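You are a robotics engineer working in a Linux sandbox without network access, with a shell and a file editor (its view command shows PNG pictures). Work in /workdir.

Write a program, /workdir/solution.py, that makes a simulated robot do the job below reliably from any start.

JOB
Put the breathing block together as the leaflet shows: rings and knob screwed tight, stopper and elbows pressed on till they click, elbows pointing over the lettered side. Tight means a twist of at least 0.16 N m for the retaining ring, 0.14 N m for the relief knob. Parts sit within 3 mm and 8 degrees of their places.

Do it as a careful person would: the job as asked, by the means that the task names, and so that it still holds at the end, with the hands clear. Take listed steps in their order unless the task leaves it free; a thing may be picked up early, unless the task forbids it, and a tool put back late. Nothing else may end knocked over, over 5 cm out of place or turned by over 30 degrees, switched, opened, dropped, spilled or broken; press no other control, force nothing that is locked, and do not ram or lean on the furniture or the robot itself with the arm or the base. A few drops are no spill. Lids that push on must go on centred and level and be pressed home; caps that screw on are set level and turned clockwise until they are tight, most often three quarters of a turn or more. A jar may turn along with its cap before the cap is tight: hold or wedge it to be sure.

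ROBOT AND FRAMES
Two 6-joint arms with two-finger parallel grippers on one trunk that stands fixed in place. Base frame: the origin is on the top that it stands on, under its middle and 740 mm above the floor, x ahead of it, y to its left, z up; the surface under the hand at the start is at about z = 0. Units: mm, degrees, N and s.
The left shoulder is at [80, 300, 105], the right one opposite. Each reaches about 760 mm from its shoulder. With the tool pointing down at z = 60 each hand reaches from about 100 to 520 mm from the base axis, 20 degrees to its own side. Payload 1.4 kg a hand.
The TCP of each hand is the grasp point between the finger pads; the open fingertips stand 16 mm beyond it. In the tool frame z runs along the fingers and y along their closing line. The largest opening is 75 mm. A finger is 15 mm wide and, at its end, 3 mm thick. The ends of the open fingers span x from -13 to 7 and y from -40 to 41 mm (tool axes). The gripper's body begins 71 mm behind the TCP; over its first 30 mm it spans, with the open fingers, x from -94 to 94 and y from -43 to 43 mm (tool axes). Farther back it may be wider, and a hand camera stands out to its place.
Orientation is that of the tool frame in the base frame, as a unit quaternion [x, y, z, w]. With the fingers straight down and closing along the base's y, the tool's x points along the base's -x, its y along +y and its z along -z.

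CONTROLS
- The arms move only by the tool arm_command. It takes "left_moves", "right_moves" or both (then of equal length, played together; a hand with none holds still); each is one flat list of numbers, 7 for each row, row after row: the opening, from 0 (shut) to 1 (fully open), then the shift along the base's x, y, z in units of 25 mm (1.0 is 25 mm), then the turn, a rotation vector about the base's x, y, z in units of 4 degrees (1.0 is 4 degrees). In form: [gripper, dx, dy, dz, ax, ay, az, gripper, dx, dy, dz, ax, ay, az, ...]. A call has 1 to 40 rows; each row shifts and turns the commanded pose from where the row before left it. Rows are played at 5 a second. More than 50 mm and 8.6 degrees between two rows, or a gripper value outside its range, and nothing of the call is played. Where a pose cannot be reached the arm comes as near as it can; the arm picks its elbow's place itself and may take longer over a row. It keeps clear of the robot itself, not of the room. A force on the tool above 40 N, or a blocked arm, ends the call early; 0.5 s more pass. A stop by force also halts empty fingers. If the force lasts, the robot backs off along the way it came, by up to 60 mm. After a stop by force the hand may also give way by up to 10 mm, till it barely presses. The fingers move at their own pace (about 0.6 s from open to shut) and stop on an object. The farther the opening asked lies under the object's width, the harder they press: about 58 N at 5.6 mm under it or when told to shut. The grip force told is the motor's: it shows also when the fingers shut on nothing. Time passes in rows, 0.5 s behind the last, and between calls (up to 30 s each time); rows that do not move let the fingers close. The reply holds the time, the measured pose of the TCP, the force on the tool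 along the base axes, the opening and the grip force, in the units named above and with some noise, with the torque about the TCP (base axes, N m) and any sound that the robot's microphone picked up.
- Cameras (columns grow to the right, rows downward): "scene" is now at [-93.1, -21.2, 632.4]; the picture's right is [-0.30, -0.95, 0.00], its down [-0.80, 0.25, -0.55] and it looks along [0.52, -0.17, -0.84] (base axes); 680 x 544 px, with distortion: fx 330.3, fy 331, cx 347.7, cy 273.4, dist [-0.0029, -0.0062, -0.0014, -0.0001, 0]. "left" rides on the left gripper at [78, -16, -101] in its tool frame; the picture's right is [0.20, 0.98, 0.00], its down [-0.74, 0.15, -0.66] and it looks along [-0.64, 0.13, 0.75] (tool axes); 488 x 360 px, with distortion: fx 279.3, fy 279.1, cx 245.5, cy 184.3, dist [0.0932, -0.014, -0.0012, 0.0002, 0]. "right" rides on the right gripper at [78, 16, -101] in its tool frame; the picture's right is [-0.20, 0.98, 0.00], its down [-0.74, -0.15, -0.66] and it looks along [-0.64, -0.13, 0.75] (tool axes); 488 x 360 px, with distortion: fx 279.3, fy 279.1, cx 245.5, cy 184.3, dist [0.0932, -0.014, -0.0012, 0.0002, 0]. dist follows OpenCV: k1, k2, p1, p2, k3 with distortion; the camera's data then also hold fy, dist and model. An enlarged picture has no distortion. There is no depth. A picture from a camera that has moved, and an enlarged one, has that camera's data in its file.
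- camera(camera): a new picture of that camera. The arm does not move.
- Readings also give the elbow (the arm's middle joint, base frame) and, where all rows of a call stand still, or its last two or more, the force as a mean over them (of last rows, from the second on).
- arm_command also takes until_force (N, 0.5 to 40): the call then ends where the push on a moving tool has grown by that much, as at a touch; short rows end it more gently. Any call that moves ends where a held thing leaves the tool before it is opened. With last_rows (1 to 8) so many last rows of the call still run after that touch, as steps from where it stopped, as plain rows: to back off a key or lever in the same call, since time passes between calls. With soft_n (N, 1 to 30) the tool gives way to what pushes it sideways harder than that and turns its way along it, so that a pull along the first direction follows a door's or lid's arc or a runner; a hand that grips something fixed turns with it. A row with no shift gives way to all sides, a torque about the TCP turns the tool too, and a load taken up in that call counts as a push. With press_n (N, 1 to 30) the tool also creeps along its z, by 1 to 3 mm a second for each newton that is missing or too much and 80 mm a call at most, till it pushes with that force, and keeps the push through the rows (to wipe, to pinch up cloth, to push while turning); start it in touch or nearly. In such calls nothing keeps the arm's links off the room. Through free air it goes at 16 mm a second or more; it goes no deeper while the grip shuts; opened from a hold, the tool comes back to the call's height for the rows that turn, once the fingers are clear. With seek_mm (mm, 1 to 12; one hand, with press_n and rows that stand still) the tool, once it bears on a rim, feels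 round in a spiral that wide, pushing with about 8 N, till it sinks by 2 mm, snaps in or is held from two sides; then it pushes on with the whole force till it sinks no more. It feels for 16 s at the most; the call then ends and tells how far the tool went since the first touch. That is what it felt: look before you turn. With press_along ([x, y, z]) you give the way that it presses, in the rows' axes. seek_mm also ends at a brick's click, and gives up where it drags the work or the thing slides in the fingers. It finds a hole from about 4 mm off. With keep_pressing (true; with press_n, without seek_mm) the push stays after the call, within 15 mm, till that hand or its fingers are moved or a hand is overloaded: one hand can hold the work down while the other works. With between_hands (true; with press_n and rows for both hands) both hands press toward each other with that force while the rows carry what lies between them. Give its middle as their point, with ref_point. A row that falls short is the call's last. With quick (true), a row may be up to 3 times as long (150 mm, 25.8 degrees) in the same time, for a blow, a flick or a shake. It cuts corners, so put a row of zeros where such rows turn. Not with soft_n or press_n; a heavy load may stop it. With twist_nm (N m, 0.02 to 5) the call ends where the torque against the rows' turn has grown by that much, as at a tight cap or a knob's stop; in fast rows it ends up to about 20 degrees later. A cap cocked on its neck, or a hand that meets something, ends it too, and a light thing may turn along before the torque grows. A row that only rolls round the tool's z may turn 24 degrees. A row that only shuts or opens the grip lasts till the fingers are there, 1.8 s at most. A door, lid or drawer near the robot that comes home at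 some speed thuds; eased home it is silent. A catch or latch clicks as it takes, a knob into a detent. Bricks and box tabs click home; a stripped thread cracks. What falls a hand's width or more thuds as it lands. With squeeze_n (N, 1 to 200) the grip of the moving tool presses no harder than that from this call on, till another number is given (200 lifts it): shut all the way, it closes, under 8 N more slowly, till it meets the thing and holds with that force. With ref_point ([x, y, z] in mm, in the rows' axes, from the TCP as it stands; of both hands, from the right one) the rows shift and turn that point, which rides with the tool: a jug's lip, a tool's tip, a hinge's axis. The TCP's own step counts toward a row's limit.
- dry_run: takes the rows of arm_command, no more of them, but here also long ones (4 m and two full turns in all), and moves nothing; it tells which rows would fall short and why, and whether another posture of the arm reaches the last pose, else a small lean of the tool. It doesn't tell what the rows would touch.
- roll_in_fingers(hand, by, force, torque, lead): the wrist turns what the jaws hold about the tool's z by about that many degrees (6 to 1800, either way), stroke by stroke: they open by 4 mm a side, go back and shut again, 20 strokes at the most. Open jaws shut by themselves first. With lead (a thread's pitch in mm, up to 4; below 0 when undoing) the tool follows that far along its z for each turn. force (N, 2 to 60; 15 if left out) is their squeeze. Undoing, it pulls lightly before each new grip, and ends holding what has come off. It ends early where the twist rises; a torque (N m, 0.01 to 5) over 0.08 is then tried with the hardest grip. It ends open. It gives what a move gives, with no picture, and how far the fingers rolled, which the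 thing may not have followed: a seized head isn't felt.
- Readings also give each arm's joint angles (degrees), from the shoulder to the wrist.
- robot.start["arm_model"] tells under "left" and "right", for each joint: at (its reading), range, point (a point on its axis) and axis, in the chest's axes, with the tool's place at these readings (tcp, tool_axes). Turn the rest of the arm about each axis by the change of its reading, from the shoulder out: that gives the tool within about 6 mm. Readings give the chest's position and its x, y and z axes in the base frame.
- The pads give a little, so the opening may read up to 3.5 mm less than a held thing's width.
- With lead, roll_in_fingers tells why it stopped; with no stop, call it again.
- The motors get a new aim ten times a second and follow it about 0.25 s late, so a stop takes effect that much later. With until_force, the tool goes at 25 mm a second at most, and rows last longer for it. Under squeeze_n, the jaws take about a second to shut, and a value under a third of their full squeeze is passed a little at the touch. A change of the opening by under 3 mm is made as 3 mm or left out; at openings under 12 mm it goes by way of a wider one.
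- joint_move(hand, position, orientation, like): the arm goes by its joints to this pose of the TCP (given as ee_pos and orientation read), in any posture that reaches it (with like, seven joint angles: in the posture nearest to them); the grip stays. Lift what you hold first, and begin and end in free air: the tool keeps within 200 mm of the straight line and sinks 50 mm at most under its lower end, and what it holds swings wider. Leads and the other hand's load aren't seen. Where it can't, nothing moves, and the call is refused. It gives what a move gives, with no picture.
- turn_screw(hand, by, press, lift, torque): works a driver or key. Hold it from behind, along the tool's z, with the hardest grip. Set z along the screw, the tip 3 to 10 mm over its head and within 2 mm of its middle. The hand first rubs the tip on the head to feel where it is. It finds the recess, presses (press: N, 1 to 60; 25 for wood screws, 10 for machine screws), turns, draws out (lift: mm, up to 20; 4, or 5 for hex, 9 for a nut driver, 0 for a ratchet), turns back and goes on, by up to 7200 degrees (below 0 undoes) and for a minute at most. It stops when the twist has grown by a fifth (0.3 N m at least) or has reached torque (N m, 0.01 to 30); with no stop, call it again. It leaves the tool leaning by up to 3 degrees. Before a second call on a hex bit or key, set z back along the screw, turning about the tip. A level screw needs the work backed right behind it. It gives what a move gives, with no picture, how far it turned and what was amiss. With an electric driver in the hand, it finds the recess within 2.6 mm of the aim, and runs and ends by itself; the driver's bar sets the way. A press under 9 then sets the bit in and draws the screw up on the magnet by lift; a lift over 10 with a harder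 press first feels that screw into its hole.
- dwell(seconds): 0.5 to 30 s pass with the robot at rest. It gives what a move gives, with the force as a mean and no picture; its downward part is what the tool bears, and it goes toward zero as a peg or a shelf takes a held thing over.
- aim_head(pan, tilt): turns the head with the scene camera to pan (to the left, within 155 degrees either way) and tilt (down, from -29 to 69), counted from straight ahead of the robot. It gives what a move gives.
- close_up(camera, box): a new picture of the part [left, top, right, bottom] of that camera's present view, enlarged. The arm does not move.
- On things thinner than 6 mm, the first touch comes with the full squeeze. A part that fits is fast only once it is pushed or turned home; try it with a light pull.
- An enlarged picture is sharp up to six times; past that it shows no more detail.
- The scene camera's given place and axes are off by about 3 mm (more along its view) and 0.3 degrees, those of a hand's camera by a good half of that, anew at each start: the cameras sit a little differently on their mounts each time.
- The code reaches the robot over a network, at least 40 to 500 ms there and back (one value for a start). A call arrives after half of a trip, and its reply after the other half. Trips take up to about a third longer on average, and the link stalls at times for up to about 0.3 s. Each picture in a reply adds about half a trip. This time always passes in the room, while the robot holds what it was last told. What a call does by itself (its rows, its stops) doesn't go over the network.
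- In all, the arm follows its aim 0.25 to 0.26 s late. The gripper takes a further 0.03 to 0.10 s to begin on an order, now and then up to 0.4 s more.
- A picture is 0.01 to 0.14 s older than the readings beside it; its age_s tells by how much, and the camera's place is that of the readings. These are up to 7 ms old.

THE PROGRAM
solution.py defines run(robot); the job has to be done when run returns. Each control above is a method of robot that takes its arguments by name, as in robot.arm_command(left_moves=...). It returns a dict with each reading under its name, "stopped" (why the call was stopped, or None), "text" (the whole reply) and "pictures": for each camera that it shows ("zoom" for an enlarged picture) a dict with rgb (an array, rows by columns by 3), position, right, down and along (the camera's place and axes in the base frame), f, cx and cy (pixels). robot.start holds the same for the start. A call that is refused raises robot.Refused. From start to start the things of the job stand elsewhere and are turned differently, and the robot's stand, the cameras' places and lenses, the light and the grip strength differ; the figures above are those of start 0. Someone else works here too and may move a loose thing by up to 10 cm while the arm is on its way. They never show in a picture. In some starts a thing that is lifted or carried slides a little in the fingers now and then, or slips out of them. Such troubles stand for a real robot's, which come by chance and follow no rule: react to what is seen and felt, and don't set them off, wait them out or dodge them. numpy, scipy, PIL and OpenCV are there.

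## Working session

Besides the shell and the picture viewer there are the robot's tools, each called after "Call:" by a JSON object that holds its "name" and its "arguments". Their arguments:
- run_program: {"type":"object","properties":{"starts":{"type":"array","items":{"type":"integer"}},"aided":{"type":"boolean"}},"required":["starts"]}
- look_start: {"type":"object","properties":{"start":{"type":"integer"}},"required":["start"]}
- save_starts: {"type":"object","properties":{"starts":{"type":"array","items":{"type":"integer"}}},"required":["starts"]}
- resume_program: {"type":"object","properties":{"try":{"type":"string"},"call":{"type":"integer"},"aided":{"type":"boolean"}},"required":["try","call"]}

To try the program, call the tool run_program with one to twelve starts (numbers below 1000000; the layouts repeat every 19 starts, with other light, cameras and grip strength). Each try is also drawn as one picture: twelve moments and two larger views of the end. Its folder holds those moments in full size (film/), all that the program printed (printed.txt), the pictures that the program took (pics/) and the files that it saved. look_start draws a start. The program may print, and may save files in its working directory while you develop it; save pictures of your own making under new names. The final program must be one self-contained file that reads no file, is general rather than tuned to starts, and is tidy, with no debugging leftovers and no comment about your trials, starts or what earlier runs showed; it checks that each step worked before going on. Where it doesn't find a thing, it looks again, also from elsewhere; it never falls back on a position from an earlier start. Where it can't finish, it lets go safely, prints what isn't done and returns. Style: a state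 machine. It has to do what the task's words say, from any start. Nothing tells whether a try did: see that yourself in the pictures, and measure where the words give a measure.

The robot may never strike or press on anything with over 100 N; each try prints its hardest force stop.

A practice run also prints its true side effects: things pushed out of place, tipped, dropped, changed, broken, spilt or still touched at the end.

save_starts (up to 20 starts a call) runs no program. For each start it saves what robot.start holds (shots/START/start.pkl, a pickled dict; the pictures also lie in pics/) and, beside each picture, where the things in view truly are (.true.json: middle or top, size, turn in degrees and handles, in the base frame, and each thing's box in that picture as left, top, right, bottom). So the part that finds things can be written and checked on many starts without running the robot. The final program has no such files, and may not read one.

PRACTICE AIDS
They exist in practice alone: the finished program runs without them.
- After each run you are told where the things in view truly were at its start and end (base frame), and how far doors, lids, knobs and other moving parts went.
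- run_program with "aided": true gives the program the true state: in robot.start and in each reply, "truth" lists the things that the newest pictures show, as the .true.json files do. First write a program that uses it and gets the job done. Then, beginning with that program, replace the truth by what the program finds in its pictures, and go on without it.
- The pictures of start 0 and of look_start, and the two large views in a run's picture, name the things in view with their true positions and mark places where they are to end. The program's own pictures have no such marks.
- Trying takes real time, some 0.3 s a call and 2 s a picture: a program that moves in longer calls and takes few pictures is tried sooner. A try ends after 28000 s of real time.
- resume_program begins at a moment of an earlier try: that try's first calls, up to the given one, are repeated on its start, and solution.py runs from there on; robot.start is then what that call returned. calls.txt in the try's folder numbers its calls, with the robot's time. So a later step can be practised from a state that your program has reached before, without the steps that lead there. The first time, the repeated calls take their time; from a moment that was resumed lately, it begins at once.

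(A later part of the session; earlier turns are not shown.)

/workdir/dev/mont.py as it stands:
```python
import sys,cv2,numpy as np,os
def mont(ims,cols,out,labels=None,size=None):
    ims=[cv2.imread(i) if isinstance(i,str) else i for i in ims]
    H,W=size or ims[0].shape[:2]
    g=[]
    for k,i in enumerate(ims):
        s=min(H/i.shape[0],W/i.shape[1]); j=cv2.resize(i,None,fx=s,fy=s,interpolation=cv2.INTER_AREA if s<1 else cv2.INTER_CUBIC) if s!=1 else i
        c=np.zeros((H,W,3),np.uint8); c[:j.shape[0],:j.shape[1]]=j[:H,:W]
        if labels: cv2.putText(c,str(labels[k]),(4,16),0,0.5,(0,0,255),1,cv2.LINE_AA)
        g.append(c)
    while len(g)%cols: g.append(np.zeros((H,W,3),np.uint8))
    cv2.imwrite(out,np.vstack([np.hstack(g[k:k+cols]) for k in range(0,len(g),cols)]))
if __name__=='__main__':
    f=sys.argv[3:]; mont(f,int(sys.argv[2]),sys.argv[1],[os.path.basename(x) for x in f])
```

View /workdir/runs/026_start67/film.png

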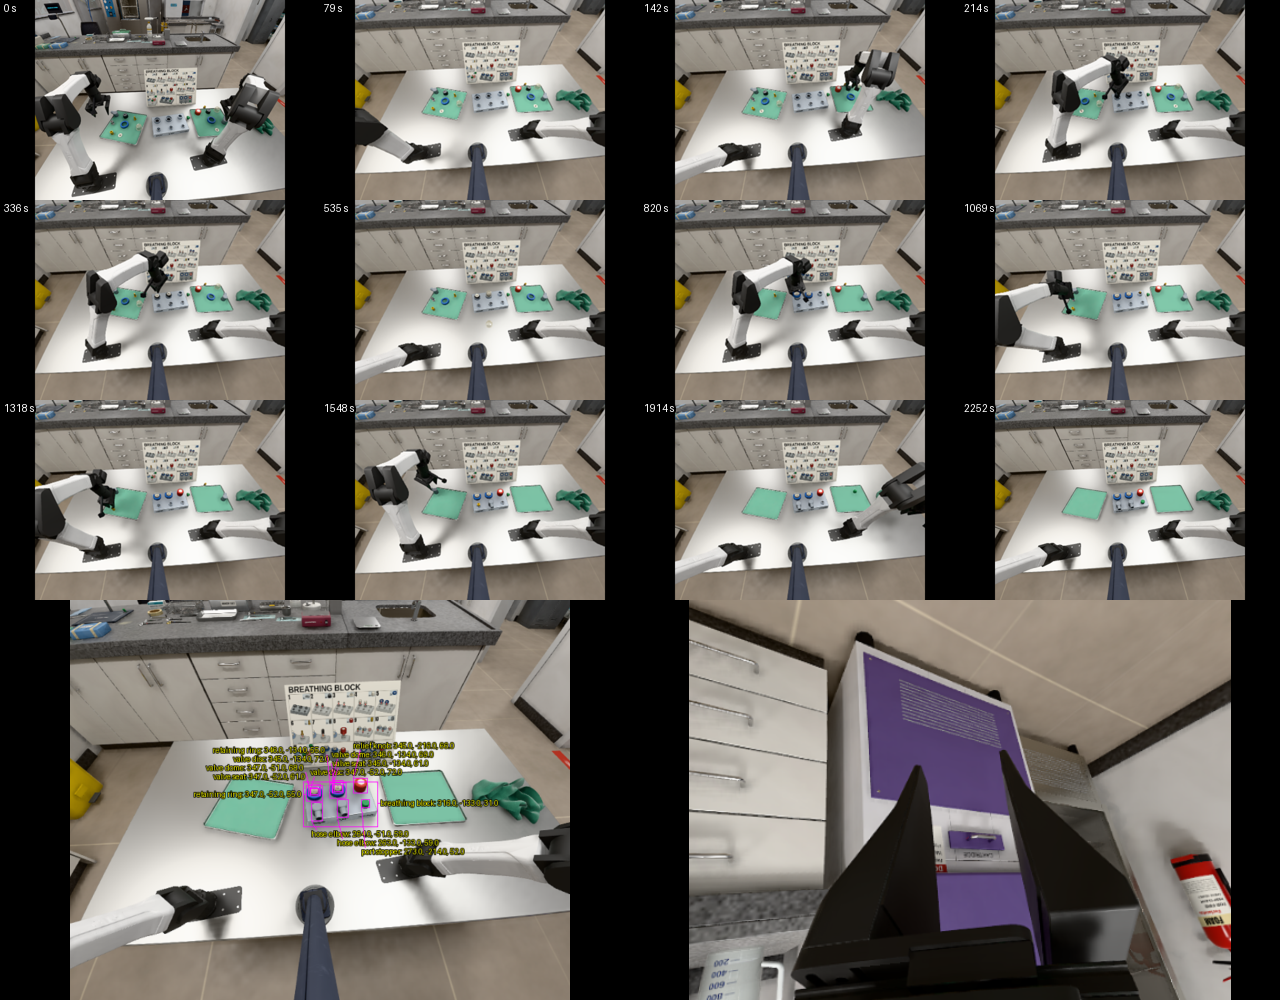

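Call:
{"name": "run_program", "arguments": {"starts": [38,44,46,47,49,63,67,54]}}

```text
start 38: the program ran to its end; ended at 1120 s after 387 calls; force stops 0; side effects: none; picture: runs/027_start38/film.png
truly, at the start (base frame, mm): breathing block middle [303.0, -230.0, 31.0], turned -180.0 degrees; valve seat middle [411.0, -41.0, 29.0], turned -40.0 degrees; valve disc middle [357.0, 151.0, 14.0], turned 49.0 degrees; valve dome middle [337.0, -43.0, 27.0], turned -77.0 degrees; flow sensor middle [364.0, 98.0, 22.0], turned -33.0 degrees; valve seat middle [360.0, -423.0, 29.0], turned -172.0 degrees; valve disc middle [498.0, -481.0, 14.0], turned -149.0 degrees; valve dome middle [424.0, -426.0, 27.0], turned -89.0 degrees; flow sensor middle [371.0, -599.0, 22.0], turned 115.0 degrees; relief poppet middle [451.0, 105.0, 16.0], turned 177.0 degrees; relief spring middle [247.0, 112.0, 23.0], turned -146.0 degrees; retaining ring middle [319.0, 40.0, 16.0], turned -77.0 degrees; hose elbow middle [302.0, 115.0, 27.0], turned -77.0 degrees; retaining ring middle [375.0, -506.0, 16.0], turned -2.0 degrees; hose elbow middle [429.0, -580.0, 27.0], turned 121.0 degrees; relief knob middle [513.0, -418.0, 24.0], turned -24.0 degrees
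truly, at the end (base frame, mm): breathing block middle [303.0, -231.0, 31.0], turned 180.0 degrees; valve seat middle [385.0, -262.0, 61.0], turned -81.0 degrees; valve disc middle [385.0, -261.0, 72.0], turned 31.0 degrees; valve dome middle [337.0, -43.0, 27.0], turned -77.0 degrees; flow sensor middle [364.0, 98.0, 22.0], turned -33.0 degrees; valve seat middle [303.0, -262.0, 61.0], turned -153.0 degrees; valve disc middle [300.0, -262.0, 81.0], turned -85.0 degrees; valve dome middle [424.0, -426.0, 27.0], turned -89.0 degrees; flow sensor middle [371.0, -599.0, 22.0], turned 115.0 degrees; relief poppet middle [451.0, 105.0, 16.0], turned 177.0 degrees; relief spring middle [247.0, 112.0, 23.0], turned -146.0 degrees; retaining ring middle [319.0, 40.0, 16.0], turned -77.0 degrees; hose elbow middle [302.0, 115.0, 27.0], turned -77.0 degrees; retaining ring middle [375.0, -506.0, 16.0], turned -2.0 degrees; hose elbow middle [429.0, -580.0, 27.0], turned 121.0 degrees; relief knob middle [513.0, -418.0, 24.0], turned -24.0 degrees

start 44: the program ran to its end; ended at 1584 s after 865 calls; force stops 0; side effects: none; picture: runs/027_start44/film.png
truly, at the start (base frame, mm): breathing block middle [292.0, -134.0, 31.0], turned 24.0 degrees; valve seat middle [275.0, 109.0, 29.0], turned -108.0 degrees; valve disc middle [298.0, 154.0, 14.0], turned 164.0 degrees; valve dome middle [360.0, 54.0, 27.0], turned -3.0 degrees; flow sensor middle [309.0, 220.0, 22.0], turned -23.0 degrees; valve seat middle [199.0, -329.0, 29.0], turned -108.0 degrees; valve dome middle [305.0, -539.0, 27.0], turned -110.0 degrees; relief poppet middle [433.0, 129.0, 24.0], turned 115.0 degrees; relief spring middle [450.0, 212.0, 23.0], turned 9.0 degrees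; retaining ring middle [367.0, 155.0, 16.0], turned 152.0 degrees; hose elbow middle [349.0, 280.0, 27.0], turned 58.0 degrees; retaining ring middle [226.0, -448.0, 16.0], turned -106.0 degrees; hose elbow middle [199.0, -536.0, 27.0], turned -10.0 degrees; relief knob middle [278.0, -367.0, 24.0], turned 143.0 degrees; port stopper middle [379.0, -360.0, 19.0], turned 159.0 degrees; block valve tray middle [372.0, 161.0, 7.0], turned -108.0 degrees
truly, at the end (base frame, mm): breathing block middle [292.0, -133.0, 31.0], turned 24.0 degrees; valve seat middle [280.0, -106.0, 61.0], turned -135.0 degrees; valve disc middle [205.0, -139.0, 72.0], turned 144.0 degrees; valve dome middle [205.0, -139.0, 69.0], turned 1.0 degrees; valve seat middle [205.0, -139.0, 61.0], turned -4.0 degrees; valve disc middle [280.0, -106.0, 72.0], turned -65.0 degrees; valve dome middle [280.0, -106.0, 69.0], turned -16.0 degrees; retaining ring middle [280.0, -106.0, 55.0], turned -145.0 degrees; hose elbow middle [238.0, -215.0, 59.0], turned 24.0 degrees; retaining ring middle [205.0, -139.0, 55.0], turned 58.0 degrees; hose elbow middle [313.0, -182.0, 59.0], turned 23.0 degrees; relief knob middle [355.0, -73.0, 66.0], turned -36.0 degrees; port stopper middle [384.0, -139.0, 52.0], turned -126.0 degrees

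start 46: the program ran to its end; ended at 3064 s after 764 calls; force stops 0; side effects: none; picture: runs/027_start46/film.png
truly, at the start (base frame, mm): breathing block middle [308.0, -13.0, 31.0], turned -55.0 degrees; valve seat middle [288.0, 234.0, 29.0], turned -94.0 degrees; valve disc middle [294.0, 314.0, 14.0], turned -94.0 degrees; valve dome middle [364.0, 229.0, 27.0], turned -94.0 degrees; flow sensor middle [459.0, 363.0, 22.0], turned 163.0 degrees; valve seat middle [268.0, -224.0, 29.0], turned -92.0 degrees; valve disc middle [261.0, -378.0, 14.0], turned 169.0 degrees; valve dome middle [344.0, -226.0, 27.0], turned -92.0 degrees; flow sensor middle [527.0, -283.0, 14.0], turned 94.0 degrees; relief poppet middle [423.0, 195.0, 24.0], turned 95.0 degrees; relief spring middle [469.0, 191.0, 23.0], turned 107.0 degrees; retaining ring middle [372.0, 313.0, 16.0], turned -94.0 degrees; hose elbow middle [328.0, 399.0, 27.0], turned 180.0 degrees; retaining ring middle [354.0, -299.0, 16.0], turned -1.0 degrees; hose elbow middle [363.0, -423.0, 27.0], turned -13.0 degrees; relief knob middle [421.0, -237.0, 24.0], turned -92.0 degrees
truly, at the end (base frame, mm): breathing block middle [308.0, -13.0, 31.0], turned -55.0 degrees; valve seat middle [286.0, 72.0, 61.0], turned -132.0 degrees; valve disc middle [286.0, 72.0, 72.0], turned -139.0 degrees; valve dome middle [286.0, 72.0, 69.0], turned -130.0 degrees; flow sensor middle [459.0, 363.0, 22.0], turned 163.0 degrees; valve seat middle [332.0, 4.0, 61.0], turned -57.0 degrees; valve disc middle [332.0, 4.0, 72.0], turned -41.0 degrees; valve dome middle [326.0, -101.0, 68.0], turned -59.0 degrees; flow sensor middle [527.0, -283.0, 14.0], turned 94.0 degrees; relief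 poppet middle [423.0, 195.0, 24.0], turned 95.0 degrees; relief spring middle [469.0, 191.0, 23.0], turned 107.0 degrees; retaining ring middle [372.0, 313.0, 16.0], turned -94.0 degrees; hose elbow middle [328.0, 399.0, 27.0], turned 180.0 degrees; retaining ring middle [354.0, -299.0, 16.0], turned -1.0 degrees; hose elbow middle [363.0, -423.0, 27.0], turned -13.0 degrees; relief knob middle [421.0, -237.0, 24.0], turned -92.0 degrees

start 47: the program ran to its end; ended at 1678 s after 486 calls; force stops 0; side effects: none; picture: runs/027_start47/film.png
truly, at the start (base frame, mm): breathing block middle [306.0, -48.0, 31.0], turned -168.0 degrees; valve seat middle [234.0, 135.0, 29.0], turned -88.0 degrees; valve disc middle [231.0, 215.0, 14.0], turned -88.0 degrees; valve dome middle [310.0, 137.0, 27.0], turned -88.0 degrees; flow sensor middle [228.0, 297.0, 22.0], turned -88.0 degrees; valve seat middle [248.0, -261.0, 29.0], turned -86.0 degrees; valve disc middle [270.0, -365.0, 14.0], turned 164.0 degrees; flow sensor middle [430.0, -400.0, 22.0], turned 42.0 degrees; relief poppet middle [413.0, 178.0, 24.0], turned 108.0 degrees; relief spring middle [402.0, 235.0, 23.0], turned -99.0 degrees; retaining ring middle [309.0, 222.0, 16.0], turned -88.0 degrees; hose elbow middle [386.0, 300.0, 27.0], turned -35.0 degrees; retaining ring middle [332.0, -340.0, 16.0], turned -86.0 degrees; hose elbow middle [370.0, -439.0, 27.0], turned -29.0 degrees; relief knob middle [402.0, -258.0, 24.0], turned -86.0 degrees; port stopper middle [242.0, -183.0, 11.0], turned 74.0 degrees
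truly, at the end (base frame, mm): breathing block middle [305.0, -51.0, 31.0], turned -170.0 degrees; valve seat middle [390.0, -66.0, 61.0], turned -159.0 degrees; valve disc middle [309.0, -81.0, 72.0], turned -158.0 degrees; valve dome middle [281.0, -407.0, 28.0], turned 127.0 degrees; flow sensor middle [228.0, 297.0, 22.0], turned -88.0 degrees; valve seat middle [310.0, -81.0, 61.0], turned -56.0 degrees; valve disc middle [391.0, -66.0, 72.0], turned -169.0 degrees; valve dome middle [351.0, -136.0, 19.0], turned 154.0 degrees; flow sensor middle [430.0, -400.0, 22.0], turned 42.0 degrees; relief poppet middle [413.0, 178.0, 24.0], turned 108.0 degrees; relief spring middle [402.0, 235.0, 23.0], turned -99.0 degrees; retaining ring middle [309.0, 223.0, 16.0], turned -87.0 degrees; hose elbow middle [386.0, 300.0, 27.0], turned -35.0 degrees; retaining ring middle [332.0, -340.0, 16.0], turned -86.0 degrees; hose elbow middle [370.0, -439.0, 27.0], turned -29.0 degrees; relief knob middle [402.0, -258.0, 24.0], turned -86.0 degrees

start 49: the program ran to its end; ended at 999 s after 404 calls; force stops 0; side effects: none; picture: runs/027_start49/film.png
truly, at the start (base frame, mm): breathing block middle [351.0, -42.0, 31.0], turned -109.0 degrees; valve seat middle [478.0, 203.0, 29.0], turned 81.0 degrees; valve disc middle [337.0, 306.0, 14.0], turned -44.0 degrees; valve dome middle [499.0, 351.0, 27.0], turned 10.0 degrees; flow sensor middle [311.0, 247.0, 22.0], turned 27.0 degrees; valve seat middle [265.0, -261.0, 29.0], turned -98.0 degrees; valve disc middle [260.0, -321.0, 14.0], turned -78.0 degrees; valve dome middle [330.0, -277.0, 27.0], turned 91.0 degrees; relief poppet middle [359.0, 184.0, 24.0], turned 170.0 degrees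; relief spring middle [412.0, 217.0, 23.0], turned -142.0 degrees; retaining ring middle [397.0, 285.0, 16.0], turned -100.0 degrees; hose elbow middle [422.0, 376.0, 27.0], turned -33.0 degrees; retaining ring middle [330.0, -356.0, 16.0], turned -98.0 degrees; hose elbow middle [413.0, -437.0, 27.0], turned 174.0 degrees; relief knob middle [416.0, -290.0, 24.0], turned -98.0 degrees; block valve tray middle [394.0, 281.0, 7.0], turned -100.0 degrees
truly, at the end (base frame, mm): breathing block middle [351.0, -42.0, 31.0], turned -109.0 degrees; valve seat middle [406.0, 26.0, 61.0], turned 30.0 degrees; valve disc middle [406.0, 27.0, 72.0], turned -66.0 degrees; valve dome middle [499.0, 351.0, 27.0], turned 10.0 degrees; flow sensor middle [311.0, 247.0, 22.0], turned 27.0 degrees; valve seat middle [379.0, -52.0, 61.0], turned -55.0 degrees; valve disc middle [58.0, -59.0, 8.0], turned -43.0 degrees; valve dome middle [330.0, -277.0, 27.0], turned 91.0 degrees; flow sensor middle [242.0, -456.0, 22.0], turned 31.0 degrees; relief poppet middle [359.0, 184.0, 24.0], turned 170.0 degrees; relief spring middle [412.0, 217.0, 23.0], turned -142.0 degrees; retaining ring middle [397.0, 285.0, 16.0], turned -100.0 degrees; hose elbow middle [422.0, 376.0, 27.0], turned -33.0 degrees; retaining ring middle [330.0, -356.0, 16.0], turned -98.0 degrees; hose elbow middle [413.0, -437.0, 27.0], turned 174.0 degrees; relief knob middle [416.0, -290.0, 24.0], turned -98.0 degrees

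start 63: the program ran to its end; ended at 1412 s after 799 calls; force stops 0; side effects: none; picture: runs/027_start63/film.png
truly, at the start (base frame, mm): breathing block middle [292.0, -134.0, 31.0], turned 24.0 degrees; valve seat middle [275.0, 109.0, 29.0], turned -108.0 degrees; valve disc middle [298.0, 154.0, 14.0], turned 164.0 degrees; valve dome middle [360.0, 54.0, 27.0], turned -3.0 degrees; flow sensor middle [309.0, 220.0, 22.0], turned -23.0 degrees; valve seat middle [199.0, -329.0, 29.0], turned -108.0 degrees; valve dome middle [305.0, -539.0, 27.0], turned -110.0 degrees; relief poppet middle [433.0, 129.0, 24.0], turned 115.0 degrees; relief spring middle [450.0, 212.0, 23.0], turned 9.0 degrees; retaining ring middle [367.0, 155.0, 16.0], turned 152.0 degrees; hose elbow middle [349.0, 280.0, 27.0], turned 58.0 degrees; hose elbow middle [199.0, -536.0, 27.0], turned -10.0 degrees; relief knob middle [278.0, -367.0, 24.0], turned 143.0 degrees; port stopper middle [379.0, -360.0, 19.0], turned 159.0 degrees; block valve tray middle [372.0, 161.0, 7.0], turned -108.0 degrees; breathing block leaflet middle [561.0, -171.0, 133.0], turned -101.0 degrees
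truly, at the end (base frame, mm): breathing block middle [292.0, -133.0, 31.0], turned 24.0 degrees; valve seat middle [280.0, -105.0, 61.0], turned -137.0 degrees; valve disc middle [204.0, -139.0, 72.0], turned 139.0 degrees; valve dome middle [204.0, -140.0, 69.0], turned -30.0 degrees; valve seat middle [204.0, -139.0, 61.0], turned -3.0 degrees; valve disc middle [280.0, -105.0, 72.0], turned -70.0 degrees; valve dome middle [280.0, -106.0, 69.0], turned -70.0 degrees; retaining ring middle [280.0, -106.0, 55.0], turned -134.0 degrees; hose elbow middle [238.0, -215.0, 59.0], turned 24.0 degrees; retaining ring middle [205.0, -139.0, 55.0], turned 55.0 degrees; hose elbow middle [313.0, -182.0, 59.0], turned 23.0 degrees; relief knob middle [355.0, -73.0, 66.0], turned -143.0 degrees; port stopper middle [384.0, -139.0, 52.0], turned -117.0 degrees

start 67: the program ran to its end; ended at 2459 s after 1211 calls; force stops 0; side effects: none; picture: runs/027_start67/film.png
truly, at the start (base frame, mm): breathing block middle [316.0, -133.0, 31.0], turned -91.0 degrees; valve seat middle [451.0, 177.0, 29.0], turned -64.0 degrees; valve disc middle [302.0, 203.0, 14.0], turned -112.0 degrees; valve dome middle [332.0, 77.0, 27.0], turned -31.0 degrees; flow sensor middle [322.0, 255.0, 22.0], turned -22.0 degrees; valve seat middle [377.0, -461.0, 29.0], turned 109.0 degrees; valve disc middle [222.0, -448.0, 14.0], turned 59.0 degrees; valve dome middle [379.0, -536.0, 27.0], turned 156.0 degrees; flow sensor middle [427.0, -456.0, 14.0], turned 86.0 degrees; relief poppet middle [414.0, 107.0, 24.0], turned 82.0 degrees; relief spring middle [404.0, 263.0, 23.0], turned -88.0 degrees; retaining ring middle [377.0, 179.0, 16.0], turned -112.0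 degrees; hose elbow middle [483.0, 258.0, 27.0], turned 145.0 degrees; retaining ring middle [299.0, -445.0, 16.0], turned -97.0 degrees; hose elbow middle [275.0, -534.0, 27.0], turned 56.0 degrees; relief knob middle [384.0, -377.0, 24.0], turned -97.0 degrees
truly, at the end (base frame, mm): breathing block middle [316.0, -133.0, 31.0], turned -91.0 degrees; valve seat middle [347.0, -52.0, 61.0], turned -106.0 degrees; valve disc middle [348.0, -52.0, 72.0], turned -141.0 degrees; valve dome middle [348.0, -52.0, 69.0], turned -124.0 degrees; flow sensor middle [276.0, -51.0, 54.0], turned -94.0 degrees; valve seat middle [346.0, -135.0, 61.0], turned -124.0 degrees; valve disc middle [347.0, -135.0, 72.0], turned 130.0 degrees; valve dome middle [346.0, -134.0, 69.0], turned -136.0 degrees; flow sensor middle [275.0, -133.0, 54.0], turned 155.0 degrees; retaining ring middle [348.0, -52.0, 55.0], turned -84.0 degrees; hose elbow middle [265.0, -50.0, 59.0], turned -92.0 degrees; retaining ring middle [346.0, -134.0, 55.0], turned 171.0 degrees; hose elbow middle [264.0, -133.0, 59.0], turned -90.0 degrees; relief knob middle [345.0, -216.0, 66.0], turned -58.0 degrees; port stopper middle [273.0, -215.0, 52.0], turned 75.0 degrees

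start 54: the program ran to its end; ended at 1802 s after 915 calls; force stops 0; side effects: none; picture: runs/027_start54/film.png
truly, at the start (base frame, mm): breathing block middle [247.0, -217.0, 31.0], turned -92.0 degrees; valve seat middle [310.0, 189.0, 29.0], turned -32.0 degrees; valve disc middle [269.0, 21.0, 14.0], turned 23.0 degrees; valve dome middle [339.0, 3.0, 27.0], turned 34.0 degrees; flow sensor middle [433.0, 149.0, 22.0], turned -61.0 degrees; valve seat middle [146.0, -417.0, 29.0], turned -102.0 degrees; valve disc middle [129.0, -495.0, 14.0], turned -102.0 degrees; flow sensor middle [134.0, -587.0, 22.0], turned 110.0 degrees; relief poppet middle [400.0, -47.0, 24.0], turned -12.0 degrees; relief spring middle [394.0, 81.0, 23.0], turned -13.0 degrees; retaining ring middle [324.0, 90.0, 16.0], turned 62.0 degrees; hose elbow middle [384.0, 173.0, 27.0], turned -45.0 degrees; retaining ring middle [204.0, -516.0, 16.0], turned -102.0 degrees; hose elbow middle [232.0, -586.0, 27.0], turned 72.0 degrees; breathing block leaflet middle [529.0, -255.0, 133.0], turned -102.0 degrees; block valve tray middle [338.0, 87.0, 7.0], turned -109.0 degrees
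truly, at the end (base frame, mm): breathing block middle [248.0, -222.0, 31.0], turned -92.0 degrees; valve seat middle [280.0, -141.0, 61.0], turned -72.0 degrees; valve disc middle [280.0, -142.0, 72.0], turned 9.0 degrees; valve dome middle [280.0, -141.0, 69.0], turned 24.0 degrees; valve seat middle [277.0, -222.0, 61.0], turned -82.0 degrees; valve disc middle [277.0, -223.0, 72.0], turned -12.0 degrees; valve dome middle [278.0, -223.0, 69.0], turned -27.0 degrees; flow sensor middle [206.0, -220.0, 54.0], turned -179.0 degrees; retaining ring middle [278.0, -223.0, 55.0], turned 122.0 degrees; hose elbow middle [197.0, -139.0, 59.0], turned -92.0 degrees; retaining ring middle [280.0, -141.0, 55.0], turned 83.0 degrees; hose elbow middle [195.0, -221.0, 59.0], turned -91.0 degrees; relief knob middle [275.0, -305.0, 66.0], turned 122.0 degrees; port stopper middle [203.0, -303.0, 52.0], turned -65.0 degrees
```

```bash
cd /workdir; python3 dev/summ.py 027 | cut -c1-2300
```

```text
027_start38 FINISH call 387 t 1120.00 real 1357 cpu 388 mb 309 
   seat>R10:1 seat>R12:1 disc>R12:1 <!124 INJECT carry valve disc [304.2 -263.8 108.7]> <!124 CARRY: dropped> disc>R12:2 <!145 INJECT carry valve disc [303.4 -262.2 113.8]> <!145 CARRY: dropped> disc>R25:5 disc~R0:61 [part 0.54 #50] <!197 LIFT: stopped in row 6 (right hand): held thing left tool; commanded pose is now measured one> disc~R0:61 [part 0.73 #57 d10] [part 0.52 #58] ! disc~R2:62 [part 0.59 #65 d9] [part 0.46 #67 d14] <!223 APPROACH: valve disc is not where it was> disc~R2:62 [part 0.56 #74] [part 0.47 #76 d18] ! disc~R7:63 [part 0.43 #85] ! disc~R-2:63 [part 0.26 #101 d10] ! disc~R15:65 <!283 GRASP: fingers met something beside valve disc> disc>L-50:inf disc>L-50:inf disc~R-2:93 [part 0.66 #113 d12] [part 0.51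 #114 d17] <!299 LIFT: stopped in row 6 (right hand): held thing left tool; commanded pose is now measured one> disc>L-50:inf disc>L-50:inf disc~R-12:87 [part 0.35 #158 d15] <!369 APPROACH: valve disc is not where it was> disc~R5:66 [part 0.48 #167] ! <!387 Not done: valve disc on EXP valve port.> ! ! ! ! ! ! ! ! ! ! ! !
027_start44 FINISH call 865 t 1583.10 real 2179 cpu 99 mb 307 
   seat>R15:1 <!59 INJECT carry valve seat [299.1 1.1 106.3]> THUD <!59 CARRY: dropped> seat>R10:1 seat>R7:1 disc>R10:1 disc>R17:1 <!175 INJECT align valve disc [206.3 -144.9 99.2]> <!175 ALIGN: dropped> disc>R12:3 dome>R10:1 dome>R15:1 ring>R5:3 (0.69,1089) ring>R22:5 (0.90,1094) popp>L20:2 spri>L20:2 [held 1.13 #113 d4] <!492 Lifting to try again: relief spring stands 26 mm high.> [held 1.16 #120 d4] <!496 Lifting to try again: relief spring is not in line with its port.> knob>R5:3 <!538 INJECT carry relief knob [358.5 -78.4 107.2]> <!538 CARRY: dropped> knob>R15:4 (0.60,1166) sens>R7:0 sens>L25:3 <!677 INJECT carry flow sensor [254.3 89.5 194.8]> THUD <!677 CARRY: dropped> sens~L47:17 sens>R5:1 elbo>R5:2 elbo>L27:4 stop>R10:2 <!865 The breathing block is put together.>
027_start46 FINISH call 764 t 3064.20 real 3931 cpu 1747 mb 569 
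   seat>L10:1 seat>R12:1 disc>L10:0 disc>R12:1 <!150 INJECT carry valve disc [376.0 -160.4 121.4]> THUD <!150 CARRY: dropped> disc>R12:3 [part 0.58 #38] dome>L10:0 dome>R15:1 <!233 INJECT carry valve dome [359.8 -82.6 134.4]> <!233 CARRY: dropped> dome>L17:2 [part 0.47 #66] <!244 APPROACH: valve dome is not where it was> dome~R10:34 [part 0.09 #96 d10] ! dome>L-50:inf dome~R35:53 [part 0.35 #148] ! dome~L17:14 [part 0.26 #200 d10] ! dome~R50:56 [part 0.26 #220 d13] ! dome~R45:41 [part 0.19 #241 d14] ! dome~L50:39 [part 0.35 #264 d10] ! <!764 Not done: valve dome on EXP valve port.> ! ! ! ! ! ! ! ! ! !
027_start47 FINISH call 486 t 1677.80 real 1972 cpu 607 mb 307 
   seat>R7:1 seat>R15:1 <!93 INJECT carry valve seat [324.5 61.7 96.2]> <!93 CARRY: dropped> seat>R12:2 disc>R12:1 disc>L17:1 dome>R10:0 <!211 INJECT carry valve dome [331.8 -107.4 131.6]> <!211 CARRY: dropped> dome>L17:1 <!232 CARRY: stopped in row 6 (left hand): held thing left tool; commanded pose is now measured one> dome~R52:41 dome~R25:23 [part 0.15 #86] <!331 APPROACH: valve dome is not where it was> dome>R17:3 [part 0.48 #91] ! dome~R57:43 [part 0.58 #95 d13] <!361 LIFT: stopped in row 6 (right hand): held thing left tool; commanded pose is now measured one> dome>R10:2 [part 0.48 #101] <!371 APPROACH: valve dome is not where it was> dome~R55:45 [part 0.67 #102 d15] <!389 LIFT: stopped in row 5 (right hand): held thing left tool; commanded pose is now measured one> dome~R15:8 [part 0.26 #125] <!462 APPROACH: valve dome is not where it was> dome~R32:9 [part 0.25 #132 d13] ! <!486 Not done: valve dome on INSP valve port.> ! ! ! ! ! ! ! ! ! ! !
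027_start49 FINISH call 404 t 998.50 real 1128 cpu 238 mb 307 
   seat>R12:1 <!57 INJECT align valve seat [379.0 -45.9 89.6]> <!57 ALIGN: dropped> seat>L17:2 [part 0.07 #7 d16] <!71 APPROACH: valve seat is not where it was> seat>L15:1 seat>R17:5 <!124 INJECT carry valve seat [380.4 -46.0 90.8]> <!124 CARRY: dropped> seat>R17:5 disc>R12:1 <!175 INJECT carry valve disc [345.7 -225.2 126.7]> THUD <!175 CARRY: dropped> disc>L17:1 disc~R-7:63 disc~R-35:44 <!254 INJECT carry valve disc [161.8 87.1 86.5]> <!254 SET_DOWN: dropped> disc~R17:61 [part 0.15 #69 d15] <!291 APPROACH: valve disc is not where it was> disc>L-50:inf disc>L-50:inf disc>L-50:inf <!334 CHOOSE: no hand can get at valve disc> disc>L-50:inf disc>L-50:inf disc>L-50:inf ! disc>L-50:inf disc>L-50:inf disc>L-50:inf ! disc>L-50:inf disc>L-50:inf disc>L-50:inf ! disc~R7:76 [part 0.00 #90] <!357 APPROACH: valve disc is not where it was> disc~R7:78 [part 0.72 #96 d14] [part 0.00 #98] ! disc>L-50:inf disc>L-50:inf disc~R-12:115 [part 0.00 #107] ! <!404 Not done: valve disc on EXP valve port.> ! ! ! ! ! ! ! ! ! ! ! !
027_start54 FINISH call 915 t 1800.60 real 2778 cpu 237 mb 553 
   seat>L17:2 seat>R10:2 disc>R10:1 <!130 INJECT carry valve disc [137.0 -498.7 63.4]> <!130 CARRY: dropped> disc>R10:1 disc>R12:1 dome>R10:1 <!214 INJECT carry valve dome [281.5 -218.2 127.7]> <!214 CARRY: dropped> dome>R15:1 dome>R15:2 [part 0.53 #91] [held 0.97 #92 d6] <!267 INJECT carry valve dome [280.5 -216.4 106.8]> <!267 CARRY: dropped> dome>R17:4 ring>R5:3 (0.64,1084) ring>R15:4 (0.54,1099) popp>R15:1 spri>R20:2 knob>R7:4 <!553 INJECT screw> <!553 SCREW: interrupted> knob>R10:6 [held 1.28 #180 d5] [block 0.40 #181 d4] (0.53,1166) sens>R10:1 sens>L15:1 elbo>L22:4 elbo~R12:9 elbo>R10:3 stop~R2:12 stop>R10:1 <!915 The breathing block is put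 together.>
027_start63 FINISH call 799 t 1411.50 real 2051 cpu 88 mb 307 
   seat>R15:1 <!58 INJECT align valve seat [282.8 -111.4 88.0]> <!58 ALIGN: dropped> seat>R7:1 seat>R12:3 disc>R10:1 disc>R17:1 dome>R10:1 [part 0.18 #51 d15] <!198 APPROACH: valve dome is not where it was> dome>R10:1 dome>R15:1 ring>R5:3 (0.64,1095) ring>R22:5 (0.92,1089) popp>L20:1 spri>L20:2 <!475 INJECT carry relief spring [445.6 101.3 110.2]> THUD <!475 CARRY: dropped> spri>L20:2 knob>R2:3 (0.58,1173) sens>R7:0 sens>L25:3 elbo>R5:2 elbo>L25:3 <!709 INJECT carry hose elbow [357.6 256.8 112.4]> <!709 CARRY: dropped> elbo>L25:3 stop>R7:2 <!799 The breathing block is put together.>
027_start67 FINISH call 1211 t 2457.10 real 3042 cpu 137 mb 309 
   seat>R10:1 <!57 INJECT carry valve seat [349.3 -137.7 94.6]> <!57 CARRY: dropped> seat>L17:1 seat~R15:7 [held 0.80 #20 d20] <!110 INJECT carry valve seat [309.0 -74.6 117.6]> <!110 SET_DOWN: dropped> seat>R12:2 <!131 INJECT carry valve seat [325.2 -104.3 112.3]> <!131 CARRY: dropped> seat>R15:3 disc>R10:0 disc>L17:1 dome>R12:1 [held 0.54 #61] dome>R15:1 [block 0.23 #71] [held 0.42 #72] <!282 CARRY: valve dome does not sit in fingers as it should> dome>R12:1 [part 0.59 #75] [block 0.22 #77] [held 0.38 #78] ! dome>R12:1 [part 0.59 #81] [block 0.25 #83] [held 0.41 #84] ! [held 0.49 #85] dome>R12:1 [block 0.22 #89] [held 0.44 #90] ! [held 0.52 #91] dome>R10:1 [block 0.25 #95] [held 0.42 #96] ! dome>R12:1 [held 0.54 #100] [held 0.39 #102] ! [held 0.53 #103] dome>R10:1 [held 0.40 #108] ! dome>R17:1 [held 0.46 #114] [held 0.51 #115] ring>R7:3 <!538 INJECT align retaining ring [350.6 -136.2 102.6]> <!538 ALIGN: dropped> ring>L15:6 [block 0.20 #129] [block 0.19 #132] [block 0.21 #134] (0.78,1091) [block 0.23 #135] ring>R20:19 (0.93,1094) popp>R25:2 [block 0.24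 #152] [block 0.24 #155] [block 0.25 #157] spri>L37:6 <!772 Lifting to try again: relief spring stands 28 mm high.> <!782 Lifting to try again: relief spring stands 29 mm high.> ! ! <!812 Lifting to try again: relief spring stands 28 mm high.> knob>R5:3 (0.56,1169) [block 0.24 #205] sens>L12:1 [part 0.02 #208 d14] <!919 APPROACH: flow sensor is not where it was> sens>L12:1 sens>R10:3 elbo~R7:8 elbo>R10:1 elbo~L17:10 elbo>R20:2 stop~R5:32 stop~R50:11 stop>R7:1 <!1211 The breathing block is put together.>
```

```bash
cd /workdir; d=runs/027_start67/ov; python3 dev/mont.py tmp/m.png 3 $d/070.jpg $d/071.jpg $d/072.jpg $d/078.jpg $d/132.jpg $d/114.jpg; grep -n "#1[5-8][0-9]$" runs/027_start67/notes.txt | sed -n 8,40p | cut -c1-150
```

```text
757:  block 0.25 [0.0 0.1 0.1 0.0 -0.0 0.0] foot [0.2 -0.8 63.8] #157
765:  block 0.26 [0.8 -0.2 0.1 0.1 0.0 -0.1] foot  #158
767:  check relief poppet 0.94 [0.1 0.2 -0.4 -0.3 -0.2 -0.0] #159
775:  part 0.93 [-0.2 -0.2 2.0 1.6 -1.8 0.0] #160
776:  part 0.79 [-0.2 0.3 0.0 -0.0 -0.1 0.0] #161
783:  held 0.83 0.66 0.88 0.84 [0.5 0.6 0.2 0.5 -0.3 -0.0] w 19.00 #162
786:  block 0.33 [1.6 0.1 1.5 -0.3 -0.2 -0.1] foot [-1.9 -1.1 79.3] #163
787:  held 0.84 0.62 0.84 0.64 [-0.1 0.0 0.0 0.1 -0.1 -0.0] w 19.00 #164
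790:  held 0.81 0.62 0.81 0.83 [-0.1 0.0 0.0 0.1 0.0 -0.0] w 19.00 #165
791:  block 0.34 [0.7 -0.3 0.4 -0.2 -0.2 0.1] foot [-0.3 -0.1 76.9] #166
793:  held 0.84 0.65 0.84 0.62 [0.1 -0.0 -0.0 0.0 0.0 0.0] w 19.00 #167
794:  block 0.33 [-0.9 -0.0 -0.1 -0.1 -0.1 -0.2] foot [0.6 1.8 74.7] #168
799:  held 0.87 0.57 0.87 0.61 [-0.4 -0.1 0.0 -0.2 0.9 0.0] w 19.00 #169
803:  held 0.87 0.63 0.87 0.58 [0.1 0.0 -0.0 0.0 0.1 0.0] w 19.00 #170
804:  block 0.35 [-1.0 -1.1 -0.3 0.0 -0.1 -0.2] foot [0.3 1.6 80.9] #171
806:  held 0.78 0.63 0.78 0.79 [-0.2 0.0 0.0 0.1 -0.1 -0.0] w 19.00 #172
807:  block 0.33 [0.5 0.0 0.4 -0.0 0.0 0.2] foot [-0.7 -2.1 72.9] #173
812:  held 0.94 0.58 0.94 0.60 [-0.5 -0.1 0.1 -0.3 1.0 0.0] w 19.00 #174
816:  held 0.84 0.64 0.84 0.61 [0.3 0.1 0.0 0.1 -0.7 -0.0] w 19.00 #175
817:  block 0.33 [0.5 0.6 0.2 0.1 -0.1 -0.0] foot [-0.2 -0.7 77.0] #176
819:  held 0.84 0.78 0.84 0.85 [-0.1 0.0 0.0 0.1 -0.0 -0.0] w 19.00 #177
820:  block 0.33 [0.1 0.4 -1.1 0.0 -0.1 0.1] foot [-1.1 -1.2 75.4] #178
825:  held 0.94 0.68 0.94 0.62 [0.0 -0.1 0.0 -0.2 -0.0 0.0] w 19.00 #179
829:  held 0.89 0.62 0.89 0.88 [0.2 0.1 -0.1 0.0 0.0 0.0] w 19.00 #180
830:  block 0.34 [-0.6 -0.9 0.3 -0.1 0.0 -0.2] foot [-0.5 2.5 78.4] #181
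832:  held 0.82 0.61 0.82 0.83 [-0.2 -0.0 0.0 0.1 0.0 -0.0] w 19.00 #182
833:  block 0.32 [-0.6 0.7 0.6 0.0 0.1 -0.1] foot [0.4 0.2 73.8] #183
838:  held 0.96 0.70 0.96 0.64 [0.0 -0.1 0.0 -0.1 -0.1 -0.0] w 19.00 #184
842:  held 0.88 0.59 0.88 0.89 [0.2 0.1 -0.1 -0.0 0.1 0.0] w 19.00 #185
843:  block 0.35 [0.9 -0.5 -0.0 -0.1 -0.0 -0.0] foot [-0.9 1.1 79.0] #186
845:  held 0.83 0.59 0.83 0.83 [-0.2 -0.0 0.0 0.1 -0.0 -0.0] w 19.00 #187
846:  block 0.34 [-0.0 0.3 0.0 -0.0 0.1 0.2] foot [-1.6 0.6 73.2] #188
851:  held 0.90 0.50 0.90 0.61 [-0.6 -0.2 0.0 -0.3 1.4 0.0] w 19.00 #189
```

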